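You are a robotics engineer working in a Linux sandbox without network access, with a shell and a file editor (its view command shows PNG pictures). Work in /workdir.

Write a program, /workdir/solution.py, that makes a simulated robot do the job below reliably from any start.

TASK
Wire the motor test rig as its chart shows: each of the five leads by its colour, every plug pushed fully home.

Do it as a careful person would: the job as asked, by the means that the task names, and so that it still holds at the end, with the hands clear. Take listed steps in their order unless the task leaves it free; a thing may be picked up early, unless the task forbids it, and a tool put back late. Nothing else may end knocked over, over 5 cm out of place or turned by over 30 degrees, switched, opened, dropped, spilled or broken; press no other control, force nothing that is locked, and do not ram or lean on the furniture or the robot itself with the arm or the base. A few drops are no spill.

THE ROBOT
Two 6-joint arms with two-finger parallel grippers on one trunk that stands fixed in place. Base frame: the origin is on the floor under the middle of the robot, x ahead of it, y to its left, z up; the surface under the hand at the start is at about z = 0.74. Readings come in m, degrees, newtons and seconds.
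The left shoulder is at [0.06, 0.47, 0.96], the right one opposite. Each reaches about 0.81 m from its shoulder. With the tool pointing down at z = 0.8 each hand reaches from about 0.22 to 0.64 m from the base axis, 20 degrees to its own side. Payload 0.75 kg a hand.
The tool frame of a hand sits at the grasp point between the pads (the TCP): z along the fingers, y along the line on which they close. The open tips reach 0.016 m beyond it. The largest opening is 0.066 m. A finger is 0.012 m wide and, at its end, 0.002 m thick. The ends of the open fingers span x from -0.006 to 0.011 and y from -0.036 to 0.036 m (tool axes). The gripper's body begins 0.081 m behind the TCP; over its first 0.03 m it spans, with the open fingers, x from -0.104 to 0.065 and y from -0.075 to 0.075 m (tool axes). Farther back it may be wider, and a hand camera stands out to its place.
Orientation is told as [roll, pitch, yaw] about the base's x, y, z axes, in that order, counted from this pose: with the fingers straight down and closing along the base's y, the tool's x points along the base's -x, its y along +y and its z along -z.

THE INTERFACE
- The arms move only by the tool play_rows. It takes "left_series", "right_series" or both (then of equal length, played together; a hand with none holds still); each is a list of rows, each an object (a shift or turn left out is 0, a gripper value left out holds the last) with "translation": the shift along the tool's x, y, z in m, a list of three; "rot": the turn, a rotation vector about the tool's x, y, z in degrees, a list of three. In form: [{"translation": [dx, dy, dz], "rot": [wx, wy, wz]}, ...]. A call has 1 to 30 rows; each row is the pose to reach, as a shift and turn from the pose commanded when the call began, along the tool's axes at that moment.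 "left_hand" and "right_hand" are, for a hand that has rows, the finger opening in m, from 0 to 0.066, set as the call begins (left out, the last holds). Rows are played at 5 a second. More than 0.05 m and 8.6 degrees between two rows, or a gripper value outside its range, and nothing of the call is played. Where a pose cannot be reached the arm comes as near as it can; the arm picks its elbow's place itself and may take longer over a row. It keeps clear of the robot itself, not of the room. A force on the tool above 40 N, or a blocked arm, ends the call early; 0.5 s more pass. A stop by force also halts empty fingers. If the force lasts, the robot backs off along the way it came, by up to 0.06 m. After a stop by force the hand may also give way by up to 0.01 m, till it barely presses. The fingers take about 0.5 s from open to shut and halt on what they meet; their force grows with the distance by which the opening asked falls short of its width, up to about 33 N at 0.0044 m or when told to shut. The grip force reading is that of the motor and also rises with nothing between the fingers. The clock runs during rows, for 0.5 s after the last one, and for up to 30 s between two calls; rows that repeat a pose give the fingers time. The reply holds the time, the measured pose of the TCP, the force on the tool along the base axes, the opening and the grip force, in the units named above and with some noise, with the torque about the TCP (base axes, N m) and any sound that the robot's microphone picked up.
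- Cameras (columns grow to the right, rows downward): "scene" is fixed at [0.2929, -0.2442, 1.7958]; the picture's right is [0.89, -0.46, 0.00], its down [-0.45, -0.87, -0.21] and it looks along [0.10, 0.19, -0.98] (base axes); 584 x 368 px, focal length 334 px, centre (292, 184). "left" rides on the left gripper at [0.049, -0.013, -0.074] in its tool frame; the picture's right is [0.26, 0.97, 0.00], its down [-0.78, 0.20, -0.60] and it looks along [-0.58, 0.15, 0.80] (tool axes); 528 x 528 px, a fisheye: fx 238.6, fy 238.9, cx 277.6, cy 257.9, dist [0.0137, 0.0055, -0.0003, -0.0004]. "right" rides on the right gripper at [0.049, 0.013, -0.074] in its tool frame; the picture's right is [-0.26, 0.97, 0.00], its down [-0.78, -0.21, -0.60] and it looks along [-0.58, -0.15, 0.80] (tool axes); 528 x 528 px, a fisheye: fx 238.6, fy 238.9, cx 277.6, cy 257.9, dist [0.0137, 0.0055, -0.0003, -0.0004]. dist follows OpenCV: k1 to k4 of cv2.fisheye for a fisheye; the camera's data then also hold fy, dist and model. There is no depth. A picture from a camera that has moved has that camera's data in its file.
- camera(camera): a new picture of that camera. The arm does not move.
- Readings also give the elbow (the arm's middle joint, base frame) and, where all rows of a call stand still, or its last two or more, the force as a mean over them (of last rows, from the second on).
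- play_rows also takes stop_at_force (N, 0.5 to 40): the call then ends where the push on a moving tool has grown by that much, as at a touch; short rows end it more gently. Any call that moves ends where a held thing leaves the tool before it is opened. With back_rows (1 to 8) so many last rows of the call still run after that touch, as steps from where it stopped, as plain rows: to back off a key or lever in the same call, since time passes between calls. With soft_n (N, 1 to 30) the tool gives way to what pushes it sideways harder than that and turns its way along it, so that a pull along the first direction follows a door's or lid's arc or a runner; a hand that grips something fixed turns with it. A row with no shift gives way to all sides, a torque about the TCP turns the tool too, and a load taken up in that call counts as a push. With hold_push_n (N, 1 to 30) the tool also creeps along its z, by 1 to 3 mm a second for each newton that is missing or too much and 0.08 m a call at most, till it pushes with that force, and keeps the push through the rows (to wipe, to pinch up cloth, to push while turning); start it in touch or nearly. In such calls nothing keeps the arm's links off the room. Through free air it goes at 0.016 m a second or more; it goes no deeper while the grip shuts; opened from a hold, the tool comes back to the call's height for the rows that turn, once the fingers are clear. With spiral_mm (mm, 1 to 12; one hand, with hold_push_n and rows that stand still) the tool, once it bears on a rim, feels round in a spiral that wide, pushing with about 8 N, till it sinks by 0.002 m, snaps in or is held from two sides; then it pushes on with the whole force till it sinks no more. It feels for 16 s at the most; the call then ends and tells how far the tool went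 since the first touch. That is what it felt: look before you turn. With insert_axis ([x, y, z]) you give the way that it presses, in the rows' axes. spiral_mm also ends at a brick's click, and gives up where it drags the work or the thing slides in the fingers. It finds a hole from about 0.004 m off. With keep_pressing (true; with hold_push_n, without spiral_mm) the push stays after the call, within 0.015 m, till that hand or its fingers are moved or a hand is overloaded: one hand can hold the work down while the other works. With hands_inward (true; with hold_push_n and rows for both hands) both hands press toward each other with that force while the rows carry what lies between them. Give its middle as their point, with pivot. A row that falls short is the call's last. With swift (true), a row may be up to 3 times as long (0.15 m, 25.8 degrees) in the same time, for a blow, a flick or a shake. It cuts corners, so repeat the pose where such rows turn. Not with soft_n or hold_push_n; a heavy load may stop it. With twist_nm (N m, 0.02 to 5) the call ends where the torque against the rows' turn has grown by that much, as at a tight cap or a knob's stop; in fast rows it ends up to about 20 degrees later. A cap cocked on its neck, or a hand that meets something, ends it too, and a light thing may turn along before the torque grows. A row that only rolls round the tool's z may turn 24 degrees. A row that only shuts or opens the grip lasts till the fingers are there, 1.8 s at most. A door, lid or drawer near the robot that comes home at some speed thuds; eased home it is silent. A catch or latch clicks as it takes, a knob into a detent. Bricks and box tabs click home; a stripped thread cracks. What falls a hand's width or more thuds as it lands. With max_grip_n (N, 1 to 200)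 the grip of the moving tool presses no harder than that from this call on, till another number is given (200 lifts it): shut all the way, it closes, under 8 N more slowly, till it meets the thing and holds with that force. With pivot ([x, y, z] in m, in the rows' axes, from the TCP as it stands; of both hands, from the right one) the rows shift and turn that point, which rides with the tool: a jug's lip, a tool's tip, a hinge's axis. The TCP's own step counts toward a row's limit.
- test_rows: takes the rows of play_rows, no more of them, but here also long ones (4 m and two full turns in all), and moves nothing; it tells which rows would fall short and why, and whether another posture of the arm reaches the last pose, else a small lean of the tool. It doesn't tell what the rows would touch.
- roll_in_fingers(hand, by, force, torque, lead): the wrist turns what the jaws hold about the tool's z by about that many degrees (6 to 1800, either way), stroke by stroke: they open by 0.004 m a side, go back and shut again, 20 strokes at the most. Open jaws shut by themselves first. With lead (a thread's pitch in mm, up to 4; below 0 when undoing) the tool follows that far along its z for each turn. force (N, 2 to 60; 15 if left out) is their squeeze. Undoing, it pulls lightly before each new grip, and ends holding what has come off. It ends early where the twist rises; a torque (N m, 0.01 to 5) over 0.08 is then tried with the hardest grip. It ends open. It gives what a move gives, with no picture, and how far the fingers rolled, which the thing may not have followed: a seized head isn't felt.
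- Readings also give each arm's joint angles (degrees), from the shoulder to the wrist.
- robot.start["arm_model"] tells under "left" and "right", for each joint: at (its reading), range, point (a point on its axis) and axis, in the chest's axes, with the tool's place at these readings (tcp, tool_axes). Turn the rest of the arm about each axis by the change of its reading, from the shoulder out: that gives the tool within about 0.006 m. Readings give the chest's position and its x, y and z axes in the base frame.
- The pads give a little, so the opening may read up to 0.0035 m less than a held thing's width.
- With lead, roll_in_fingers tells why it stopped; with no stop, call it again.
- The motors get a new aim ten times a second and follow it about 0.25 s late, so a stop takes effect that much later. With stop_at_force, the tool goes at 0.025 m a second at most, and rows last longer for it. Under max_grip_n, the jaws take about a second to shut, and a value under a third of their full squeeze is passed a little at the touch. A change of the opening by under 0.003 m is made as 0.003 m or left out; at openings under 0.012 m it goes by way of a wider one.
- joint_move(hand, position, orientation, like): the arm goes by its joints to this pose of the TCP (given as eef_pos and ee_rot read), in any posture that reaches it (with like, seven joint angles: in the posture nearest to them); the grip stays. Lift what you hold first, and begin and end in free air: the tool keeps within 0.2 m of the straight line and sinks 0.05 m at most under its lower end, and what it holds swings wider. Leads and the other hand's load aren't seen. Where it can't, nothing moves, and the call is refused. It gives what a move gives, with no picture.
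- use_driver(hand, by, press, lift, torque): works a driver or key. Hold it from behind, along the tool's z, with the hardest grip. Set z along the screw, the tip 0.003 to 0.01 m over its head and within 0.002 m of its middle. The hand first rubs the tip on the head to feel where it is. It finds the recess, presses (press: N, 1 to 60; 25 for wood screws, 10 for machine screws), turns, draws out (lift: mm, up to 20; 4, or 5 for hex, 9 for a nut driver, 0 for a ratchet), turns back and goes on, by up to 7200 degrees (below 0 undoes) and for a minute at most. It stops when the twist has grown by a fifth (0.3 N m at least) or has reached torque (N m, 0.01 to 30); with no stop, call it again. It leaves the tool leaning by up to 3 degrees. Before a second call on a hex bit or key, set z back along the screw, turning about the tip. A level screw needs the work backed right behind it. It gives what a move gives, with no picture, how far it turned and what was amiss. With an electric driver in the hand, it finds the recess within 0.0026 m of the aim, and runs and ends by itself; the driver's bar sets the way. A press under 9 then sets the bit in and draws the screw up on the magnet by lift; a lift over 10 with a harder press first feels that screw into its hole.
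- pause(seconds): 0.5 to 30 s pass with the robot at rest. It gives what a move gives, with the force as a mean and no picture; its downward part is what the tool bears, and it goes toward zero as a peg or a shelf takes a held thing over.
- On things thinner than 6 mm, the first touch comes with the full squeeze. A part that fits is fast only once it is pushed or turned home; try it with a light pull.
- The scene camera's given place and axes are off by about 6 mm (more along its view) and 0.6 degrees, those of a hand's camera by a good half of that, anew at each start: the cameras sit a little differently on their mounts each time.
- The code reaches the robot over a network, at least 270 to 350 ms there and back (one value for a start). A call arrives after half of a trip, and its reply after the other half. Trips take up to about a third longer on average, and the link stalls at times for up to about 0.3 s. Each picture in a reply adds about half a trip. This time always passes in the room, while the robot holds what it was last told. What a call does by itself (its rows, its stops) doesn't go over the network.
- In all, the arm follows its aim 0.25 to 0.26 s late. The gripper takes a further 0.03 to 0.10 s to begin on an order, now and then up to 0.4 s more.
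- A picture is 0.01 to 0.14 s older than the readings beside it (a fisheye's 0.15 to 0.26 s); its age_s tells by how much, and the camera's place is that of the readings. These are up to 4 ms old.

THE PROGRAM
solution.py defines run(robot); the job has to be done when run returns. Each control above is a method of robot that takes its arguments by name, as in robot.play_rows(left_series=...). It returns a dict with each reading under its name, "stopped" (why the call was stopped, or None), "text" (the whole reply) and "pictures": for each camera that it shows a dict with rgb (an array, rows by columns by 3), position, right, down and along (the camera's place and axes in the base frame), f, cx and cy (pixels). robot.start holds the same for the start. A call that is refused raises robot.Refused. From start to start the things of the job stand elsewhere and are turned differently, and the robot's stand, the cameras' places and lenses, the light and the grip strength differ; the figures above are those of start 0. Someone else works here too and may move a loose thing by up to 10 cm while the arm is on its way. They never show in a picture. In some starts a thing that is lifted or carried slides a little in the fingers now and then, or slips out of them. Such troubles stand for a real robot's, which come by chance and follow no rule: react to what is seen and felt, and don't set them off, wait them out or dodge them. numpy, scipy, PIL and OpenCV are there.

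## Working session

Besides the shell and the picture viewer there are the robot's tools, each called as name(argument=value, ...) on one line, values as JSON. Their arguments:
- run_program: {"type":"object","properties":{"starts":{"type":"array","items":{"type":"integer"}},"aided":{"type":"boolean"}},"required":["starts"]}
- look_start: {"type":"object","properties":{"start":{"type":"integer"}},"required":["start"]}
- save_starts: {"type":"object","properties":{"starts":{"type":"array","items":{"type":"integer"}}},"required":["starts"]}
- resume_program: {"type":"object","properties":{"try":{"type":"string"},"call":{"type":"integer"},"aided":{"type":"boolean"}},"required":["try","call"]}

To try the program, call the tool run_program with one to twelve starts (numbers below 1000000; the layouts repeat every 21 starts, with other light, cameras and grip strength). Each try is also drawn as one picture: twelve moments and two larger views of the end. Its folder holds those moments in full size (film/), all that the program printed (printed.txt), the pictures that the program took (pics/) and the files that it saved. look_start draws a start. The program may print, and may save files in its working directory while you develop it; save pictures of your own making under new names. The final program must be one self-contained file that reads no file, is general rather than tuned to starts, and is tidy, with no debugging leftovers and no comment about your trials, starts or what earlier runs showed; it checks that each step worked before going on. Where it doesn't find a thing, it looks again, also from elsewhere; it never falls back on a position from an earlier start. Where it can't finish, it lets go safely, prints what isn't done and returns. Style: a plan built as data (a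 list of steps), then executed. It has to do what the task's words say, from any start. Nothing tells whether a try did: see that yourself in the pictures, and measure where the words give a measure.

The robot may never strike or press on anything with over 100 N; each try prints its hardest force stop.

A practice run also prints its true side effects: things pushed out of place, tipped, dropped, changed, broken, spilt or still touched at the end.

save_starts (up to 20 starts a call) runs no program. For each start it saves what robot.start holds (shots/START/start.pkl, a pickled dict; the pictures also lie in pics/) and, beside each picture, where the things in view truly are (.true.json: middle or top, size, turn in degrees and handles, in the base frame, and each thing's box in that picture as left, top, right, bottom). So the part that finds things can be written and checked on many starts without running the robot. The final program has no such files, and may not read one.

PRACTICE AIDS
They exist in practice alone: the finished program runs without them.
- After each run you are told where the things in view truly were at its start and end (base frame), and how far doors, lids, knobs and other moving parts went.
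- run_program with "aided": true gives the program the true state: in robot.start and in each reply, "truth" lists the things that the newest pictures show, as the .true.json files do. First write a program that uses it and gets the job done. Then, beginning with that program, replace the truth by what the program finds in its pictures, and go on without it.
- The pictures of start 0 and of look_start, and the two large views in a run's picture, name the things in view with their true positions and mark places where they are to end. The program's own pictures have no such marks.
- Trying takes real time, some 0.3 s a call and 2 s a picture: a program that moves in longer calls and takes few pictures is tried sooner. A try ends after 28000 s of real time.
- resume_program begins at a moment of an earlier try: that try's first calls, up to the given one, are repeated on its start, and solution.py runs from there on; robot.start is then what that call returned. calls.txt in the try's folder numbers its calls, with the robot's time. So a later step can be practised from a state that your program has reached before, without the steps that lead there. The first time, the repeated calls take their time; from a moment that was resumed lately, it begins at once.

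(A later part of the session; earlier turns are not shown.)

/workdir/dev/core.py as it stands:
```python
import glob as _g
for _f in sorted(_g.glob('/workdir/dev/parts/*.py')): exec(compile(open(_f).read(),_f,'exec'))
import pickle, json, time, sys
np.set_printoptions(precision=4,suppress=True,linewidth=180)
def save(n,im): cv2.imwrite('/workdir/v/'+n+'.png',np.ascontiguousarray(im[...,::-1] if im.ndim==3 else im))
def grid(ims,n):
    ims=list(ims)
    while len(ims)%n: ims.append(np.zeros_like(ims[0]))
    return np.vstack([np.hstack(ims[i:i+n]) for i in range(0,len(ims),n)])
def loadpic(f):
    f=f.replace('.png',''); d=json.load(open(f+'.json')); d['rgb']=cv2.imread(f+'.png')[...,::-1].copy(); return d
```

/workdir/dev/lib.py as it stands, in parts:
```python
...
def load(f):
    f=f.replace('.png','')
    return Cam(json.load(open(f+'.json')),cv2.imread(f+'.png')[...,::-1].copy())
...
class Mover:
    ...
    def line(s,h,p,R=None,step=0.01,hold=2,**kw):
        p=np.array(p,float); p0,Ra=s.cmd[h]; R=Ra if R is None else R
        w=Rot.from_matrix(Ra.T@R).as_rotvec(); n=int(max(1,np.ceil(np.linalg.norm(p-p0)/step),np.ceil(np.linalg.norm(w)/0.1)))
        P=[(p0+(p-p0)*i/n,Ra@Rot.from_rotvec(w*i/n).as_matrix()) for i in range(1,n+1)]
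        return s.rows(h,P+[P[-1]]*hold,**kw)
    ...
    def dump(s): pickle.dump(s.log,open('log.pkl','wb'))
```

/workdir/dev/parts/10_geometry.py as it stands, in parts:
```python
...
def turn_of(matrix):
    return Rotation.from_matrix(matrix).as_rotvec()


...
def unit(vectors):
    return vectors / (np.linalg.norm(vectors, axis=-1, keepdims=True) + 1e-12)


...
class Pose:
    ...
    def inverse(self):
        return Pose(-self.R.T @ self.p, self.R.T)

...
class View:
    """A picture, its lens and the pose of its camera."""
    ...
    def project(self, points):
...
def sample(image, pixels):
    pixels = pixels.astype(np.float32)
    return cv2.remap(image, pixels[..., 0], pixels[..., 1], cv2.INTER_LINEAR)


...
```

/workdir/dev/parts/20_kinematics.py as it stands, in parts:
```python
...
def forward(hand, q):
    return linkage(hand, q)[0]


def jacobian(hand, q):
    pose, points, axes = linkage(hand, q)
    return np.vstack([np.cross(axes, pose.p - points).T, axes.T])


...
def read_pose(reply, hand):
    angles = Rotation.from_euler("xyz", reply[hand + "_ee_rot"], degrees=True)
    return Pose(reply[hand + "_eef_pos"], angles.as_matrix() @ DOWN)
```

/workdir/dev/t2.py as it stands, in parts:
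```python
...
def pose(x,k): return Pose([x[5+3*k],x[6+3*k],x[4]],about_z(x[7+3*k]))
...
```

View /workdir/v/a.png

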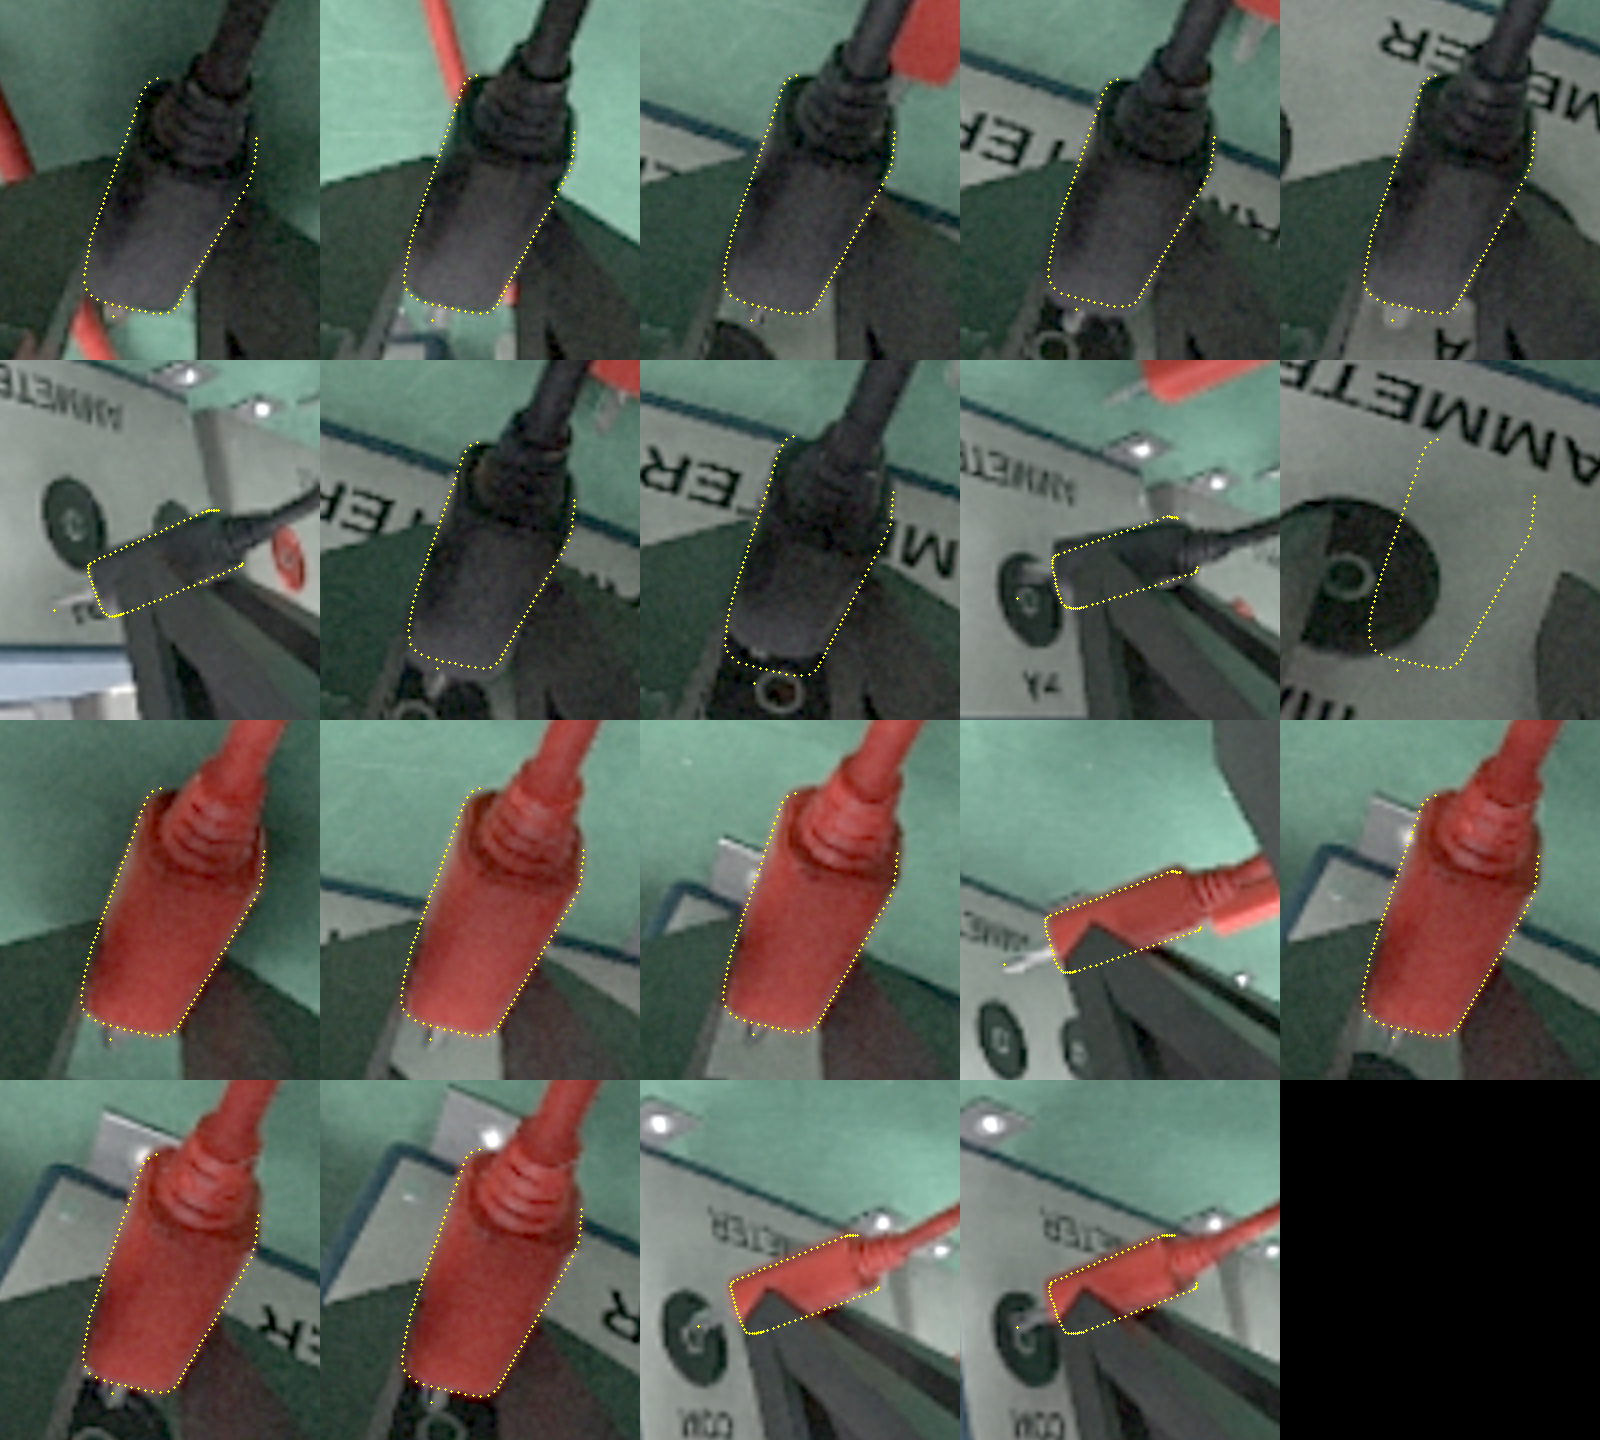

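```bash
cd /workdir; cp solution.py dev/exp6.py; cat > solution.py <<'E'
import sys; sys.path.insert(0,'/workdir/dev')
from core import *
def run(robot):
    r=robot.start; q0=inverse('left',read_pose(r,'left')); cmd=q0-np.radians([2.42,1.25,2.57,1.54,2.07,0.98]); D=[]
    def go(c,n=4):
        nonlocal cmd
        s=forward('left',cmd).inverse()@forward('left',c)
        r=robot.play_rows(left_series=[{'translation':s.p.tolist(),'rot':np.degrees(turn_of(s.R)).tolist()}]*n); cmd=c
        q=inverse('left',read_pose(r,'left')); F=r.get('left_mean force',r['left_contact_force'])
        tau=-jacobian('left',q).T@np.r_[r['left_contact_force'],r['left_wrist_torque']]
        D.append((c-q,tau,q)); print(np.degrees(c-q).round(2),tau.round(2),r['left_contact_force'],((forward('left',q).p-forward('left',q0).p)*1000).round(1),r['stopped'],'snap' in r['text'])
    mid=q0-np.radians([0,1.0,0.35,0,0,0])
    go((cmd+mid)/2); go(mid)
    for j in range(6):
        for a in (1.5,-1.2,0) if j<3 else (2.5,-2.5,0):
            go(mid+np.radians(a)*np.eye(6)[j])
    pickle.dump(D,open('D.pkl','wb'))
E
```

```text
(no output)
```

resume_program(try="005_start0", call=37)

```text
start 0: the program ran to its end; ended at 100 s after 20 calls; force stops 0; side effects: rig black lead b is still touched; picture: runs/007_start0/film.png
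truly, at the start (base frame, m): red test lead middle [0.371, 0.125, 0.742]; red test plug middle [0.494, 0.167, 0.746], turned 89.0 degrees; red test plug middle [0.492, 0.079, 0.746], turned 89.0 degrees; yellow test lead middle [0.277, -0.172, 0.743]; yellow test plug middle [0.39, -0.125, 0.746], turned 87.0 degrees; yellow test plug middle [0.406, -0.212, 0.746], turned 92.0 degrees; black test lead middle [0.333, 0.279, 0.742]; black test plug middle [0.461, 0.262, 0.746], turned 63.0 degrees; black test plug middle [0.421, 0.184, 0.746], turned 63.0 degrees; blue test lead middle [0.266, -0.186, 0.744]; blue test plug middle [0.395, -0.177, 0.746], turned 77.0 degrees; blue test plug middle [0.371, -0.261, 0.746], turned 77.0 degrees; purple test lead middle [0.365, -0.097, 0.742]; purple test plug middle [0.482, -0.146, 0.746], turned 86.0 degrees
truly, at the end (base frame, m): red test lead middle [0.372, 0.128, 0.742]; red test plug middle [0.494, 0.165, 0.746], turned 88.0 degrees; red test plug middle [0.492, 0.079, 0.746], turned 89.0 degrees; yellow test lead middle [0.277, -0.172, 0.743]; yellow test plug middle [0.39, -0.125, 0.746], turned 87.0 degrees; yellow test plug middle [0.406, -0.212, 0.746], turned 92.0 degrees; black test lead middle [0.386, 0.135, 0.753]; black test plug middle [0.465, 0.26, 0.746], turned 114.0 degrees; black test plug middle [0.529, 0.068, 0.787], turned 90.0 degrees; blue test lead middle [0.266, -0.186, 0.744]; blue test plug middle [0.395, -0.177, 0.746], turned 77.0 degrees; blue test plug middle [0.371, -0.261, 0.746], turned 77.0 degrees; purple test lead middle [0.365, -0.097, 0.742]; purple test plug middle [0.492, -0.059, 0.746], turned 88.0 degrees; purple test plug middle [0.482, -0.146, 0.746], turned 86.0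 degrees
[-1.18 -1.14 -1.39 -0.98 -1.11 -0.3 ] [-1.69  0.16 -4.68 -0.87 -2.96 -0.05] [-17.6, 11.1, 6.0] [0. 0. 0.] None False
[-0.02 -1.   -0.29 -0.07 -0.18 -0.13] [-0.52  2.23  0.24 -0.07 -0.36 -0.01] [-4.0, 2.3, 4.9] [-0.2  0.1  0.1] None False
[ 1.47 -0.96 -0.34 -0.05 -0.17 -0.16] [ 1.51  1.33 -0.11  0.2  -0.63 -0.06] [-1.2, 4.1, 3.2] [-0.4  0.1  0.2] None False
[-1.17 -0.96 -0.3  -0.33 -0.18  0.19] [-0.91  1.68 -0.05 -0.09 -0.34  0.04] [-4.4, 1.9, 3.9] [-0.3  0.2  0.2] None False
[ 0.01 -0.98 -0.27 -0.27 -0.24  0.05] [-0.49  0.5  -0.64 -0.11 -0.47  0.04] [-3.6, 2.1, 1.9] [-0.3  0.2  0.2] None False
[ 0.01  0.44 -0.16 -0.29 -0.31  0.16] [-0.01  5.94  0.14  0.17 -1.4   0.01] [-11.1, 9.4, 13.3] [-0.1  0.2 -0.1] None False
[ 0.05 -2.23  0.01 -0.85 -0.63  0.57] [-0.58 -2.18 -1.43 -0.25 -0.24  0.06] [-1.2, 0.0, -3.4] [-0.4  0.2  0.4] None False
[ 0.05 -1.02 -0.07 -0.71 -0.49  0.53] [ 0.37  0.45 -0.45 -0.07 -0.41 -0.06] [-2.0, 2.5, 1.5] [-0.3  0.2  0.3] None False
[-0.03 -0.89  0.9   0.28  0.09 -0.19] [0.62 4.2  3.67 0.61 1.27 0.03] [4.8, -2.6, 5.3] [-0.4  0.5 -0. ] None False
[ 0.03 -1.11 -0.98 -1.02 -0.88  0.18] [ 0.23 -3.09 -3.79 -0.57 -1.79 -0.08] [-6.2, 5.6, -2.5] [-0.4  0.   0.4] None False
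[-0.12 -1.05 -0.25  0.39 -0.34 -0.92] [ 0.02  2.94  1.38  0.12  0.02 -0.09] [-1.0, 0.6, 5.3] [-0.3  0.1 -0. ] None False
[ 0.44 -0.88 -0.06 -0.2  -0.21  0.79] [ 1.    2.63  1.06  0.41 -0.07  0.04] [-0.5, 2.6, 4.7] [-0.1  0.3  0.7] None False
[-0.37 -0.95 -0.67 -0.6  -0.26 -0.52] [-0.29 -1.59 -1.33 -0.41 -0.48 -0.11] [-1.6, 0.5, -1.9] [-1.   0.6 -0.1] None False
[-0.07 -0.91 -0.48  0.2  -0.18 -0.24] [-0.02  1.55  0.25  0.13 -0.18  0.03] [-2.3, 2.0, 3.1] [-0.7  0.5  0.1] None False
[-0.4  -0.95 -0.08  0.09  0.84  0.38] [-0.14 -1.16  1.44  0.19  1.45  0.14] [6.9, -5.6, -4.5] [-3.4  0.8  0.3] None False
[ 0.1  -0.93 -0.52 -0.39 -2.19 -0.44] [ 0.06  3.75 -2.6  -0.23 -2.87 -0.09] [-15.6, 12.8, 11.9] [-0.1  0.1 -0.3] None False
[ 0.1  -0.87 -0.54 -0.52  0.13  0.18] [-0.35  1.56  0.68  0.04  0.15  0.01] [-1.2, 0.4, 2.7] [-0.5  0.4 -0. ] None False
[ 0.01 -0.86 -0.54 -0.17 -0.    0.67] [ 0.24 -0.42 -0.04  0.03  0.05  0.07] [1.2, -0.3, -0.8] [-0.7  0.4  0.2] None False
[ 0.   -0.86 -0.57 -0.01 -0.1  -1.39] [-0.28  0.38 -0.02 -0.25 -0.09 -0.18] [-1.3, 0.2, 0.9] [-0.7  0.9 -0. ] None False
[-0.04 -0.86 -0.57  0.1  -0.1   0.12] [ 0.54 -0.72 -1.06 -0.03 -0.5   0.03] [-1.5, 2.6, -0.5] [-0.8  0.7  0.1] None False
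```

```bash
cd /workdir/dev; cat > t5.py <<'E'
from core import *
D=pickle.load(open('../runs/007_start0/D.pkl','rb'))
dq=np.array([d[0] for d in D]); tau=np.array([d[1] for d in D])
for j in range(6):
    A=np.c_[dq[:,j],np.ones(len(dq))]; x=np.linalg.lstsq(A,tau[:,j],rcond=None)[0]; print(j,x,np.std(A@x-tau[:,j]))
print(np.degrees(D[0][2]))
q=D[0][2]; J=jacobian('left',q); P=forward('left',q)
for KP in ([55,200,220,35,90,9],):
    print(np.degrees(J.T@np.r_[20,0,0,np.cross([0.025,0,-0.012],[20,0,0])]/KP))
    C=J@np.diag(1/np.array(KP))@J.T; print(C[:3,:3]*1000)
E
python t5.py
```

```text
0 [61.2523  0.0273] 0.375977879670581
1 [179.8742   3.9891] 1.7249532973267017
2 [195.8505   0.8601] 1.01986176932119
3 [34.3211  0.111 ] 0.21732220889638004
4 [92.8492  0.0358] 0.5199628918389939
5 [ 6.0361 -0.0081] 0.04964865792692835
[ 45.3438  46.8219  73.4683 -28.0283  34.7134  67.5696]
[-8.2527 -0.6882 -1.2183 -3.1995 -0.9032 -0.2085]
[[ 3.427   3.0671  0.8677]
 [ 3.0671  4.6772 -0.7725]
 [ 0.8677 -0.7725  2.5275]]
```

```bash
cd /workdir/dev; cat > t1.py <<'E'
from core import *
ims=[]
for s in (0,1,2,5,7,11,14,16,19):
    im=loadpic(f'../shots/{s}/pics/000_scene')['rgb'].copy(); cv2.putText(im,str(s),(5,20),0,0.7,(255,255,0),2); ims.append(im)
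save('a',grid(ims,3))
names=set()
for s in range(20):
    for c in ('scene','left','right'):
        for t in json.load(open(f'../shots/{s}/pics/000_{c}.true.json'))['things']: names.add(t['name'])
print(names)
E
python t1.py
```

```text
{'black test lead', 'purple test lead', 'purple test plug', 'red test lead', 'red test plug', 'yellow test plug', 'yellow test lead', 'blue test lead', 'black test plug', 'blue test plug'}
```

View /workdir/v/a.png

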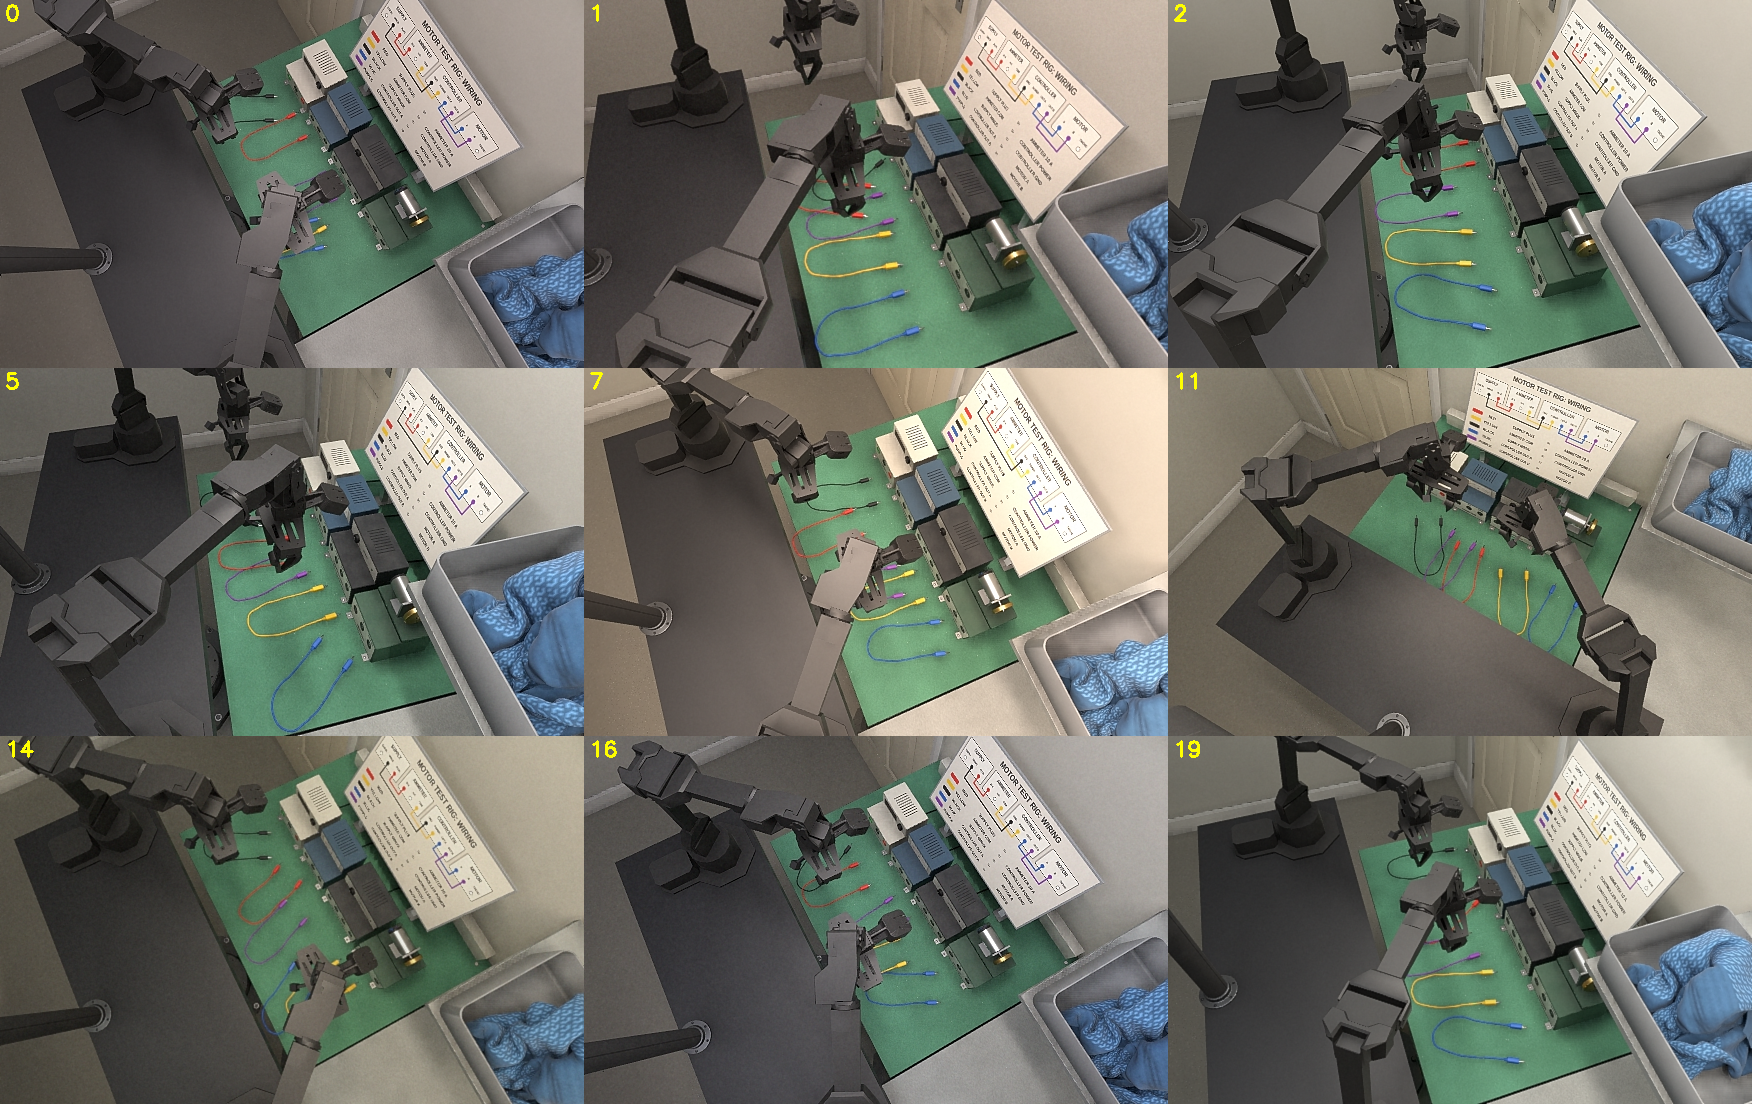

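View /workdir/runs/007_start0/film.png

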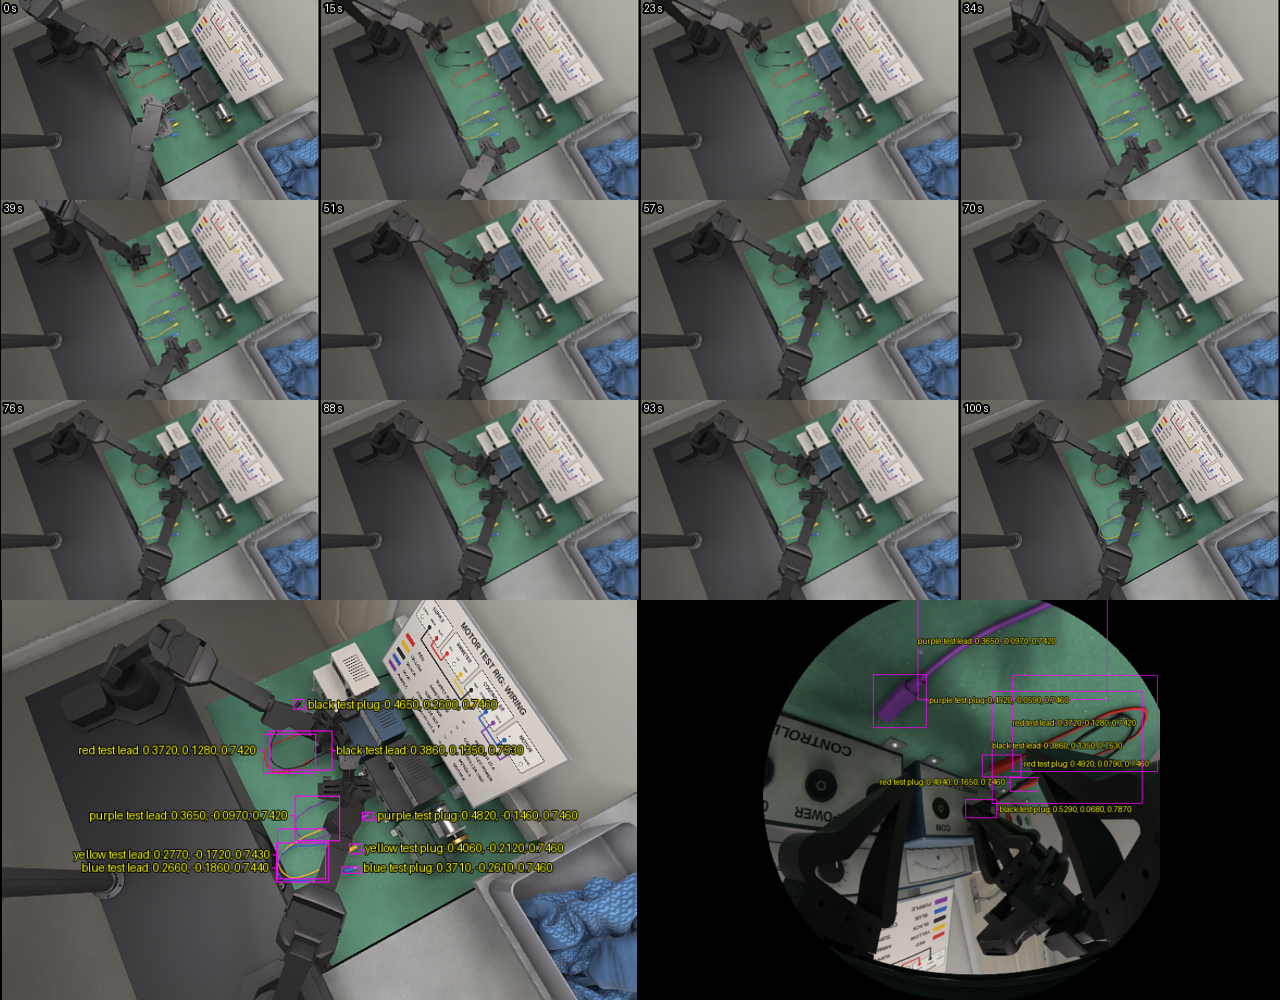

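```bash
cd /workdir/dev; cat > t1.py <<'E'
from core import *
def ray(p,px): 
    v=View(p); return v.pose.p, unit(v.pose.R@np.r_[(np.array(px)-v.centre)/v.focal,1])
obs={0:(437,262),1:(1043-584,213),2:(1613-1168,177),5:(437,567-368),7:(1013-584,638-368),11:(1648-1168,503-368),14:(428,1003-736),16:(1023-584,995-736),19:(1597-1168,940-736)}
A=np.zeros((3,3)); b=np.zeros(3)
for s,px in obs.items():
    p=loadpic(f'../shots/{s}/pics/000_scene'); o,d=ray(p,px); M=np.eye(3)-np.outer(d,d); A+=M; b+=M@o
    print(s,o,[ (o+d*(z-o[2])/d[2])[:2].round(3) for z in (0.9,1.0,1.1)])
print(np.linalg.solve(A,b))
ims=[]
for s in (0,1,5,11):
  for c in ('scene','right'):
    v=View(loadpic(f'../shots/{s}/pics/000_{c}'))
    x,y=np.meshgrid(np.arange(0.9,0,-0.002),np.arange(0.1,-0.8,-0.002),indexing='ij')
    im=sample(v.rgb,v.project(np.stack([x,y,0*x+0.74],-1)))
    for k in range(0,450,50): cv2.line(im,(k,0),(k,8),(255,255,0)); cv2.line(im,(0,k),(8,k),(255,255,0))
    ims.append(im)
save('a',grid(ims,4))
E
python t1.py
```

```text
0 [ 0.2929 -0.2442  1.7958] [array([ 0.623, -0.431]), array([ 0.586, -0.41 ]), array([ 0.549, -0.389])]
1 [ 0.2257 -0.5657  1.6168] [array([ 0.716, -0.214]), array([ 0.648, -0.263]), array([ 0.579, -0.312])]
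2 [ 0.2846 -0.5803  1.5747] [array([ 0.762, -0.128]), array([ 0.692, -0.195]), array([ 0.621, -0.262])]
5 [ 0.2823 -0.651   1.6228] [array([ 0.716, -0.228]), array([ 0.656, -0.287]), array([ 0.596, -0.345])]
7 [ 0.284  -0.3195  1.7979] [array([ 0.609, -0.393]), array([ 0.573, -0.385]), array([ 0.537, -0.377])]
11 [-0.0029 -0.0774  1.7776] [array([ 0.738, -0.318]), array([ 0.653, -0.29 ]), array([ 0.569, -0.263])]
14 [ 0.3094 -0.1685  1.8017] [array([ 0.601, -0.383]), array([ 0.569, -0.359]), array([ 0.536, -0.335])]
16 [ 0.2828 -0.153   1.7962] [array([ 0.625, -0.332]), array([ 0.587, -0.312]), array([ 0.548, -0.292])]
19 [ 0.1585 -0.7217  1.9231] [array([ 0.683, -0.193]), array([ 0.631, -0.244]), array([ 0.58 , -0.296])]
[ 0.5476 -0.3279  1.1387]
```

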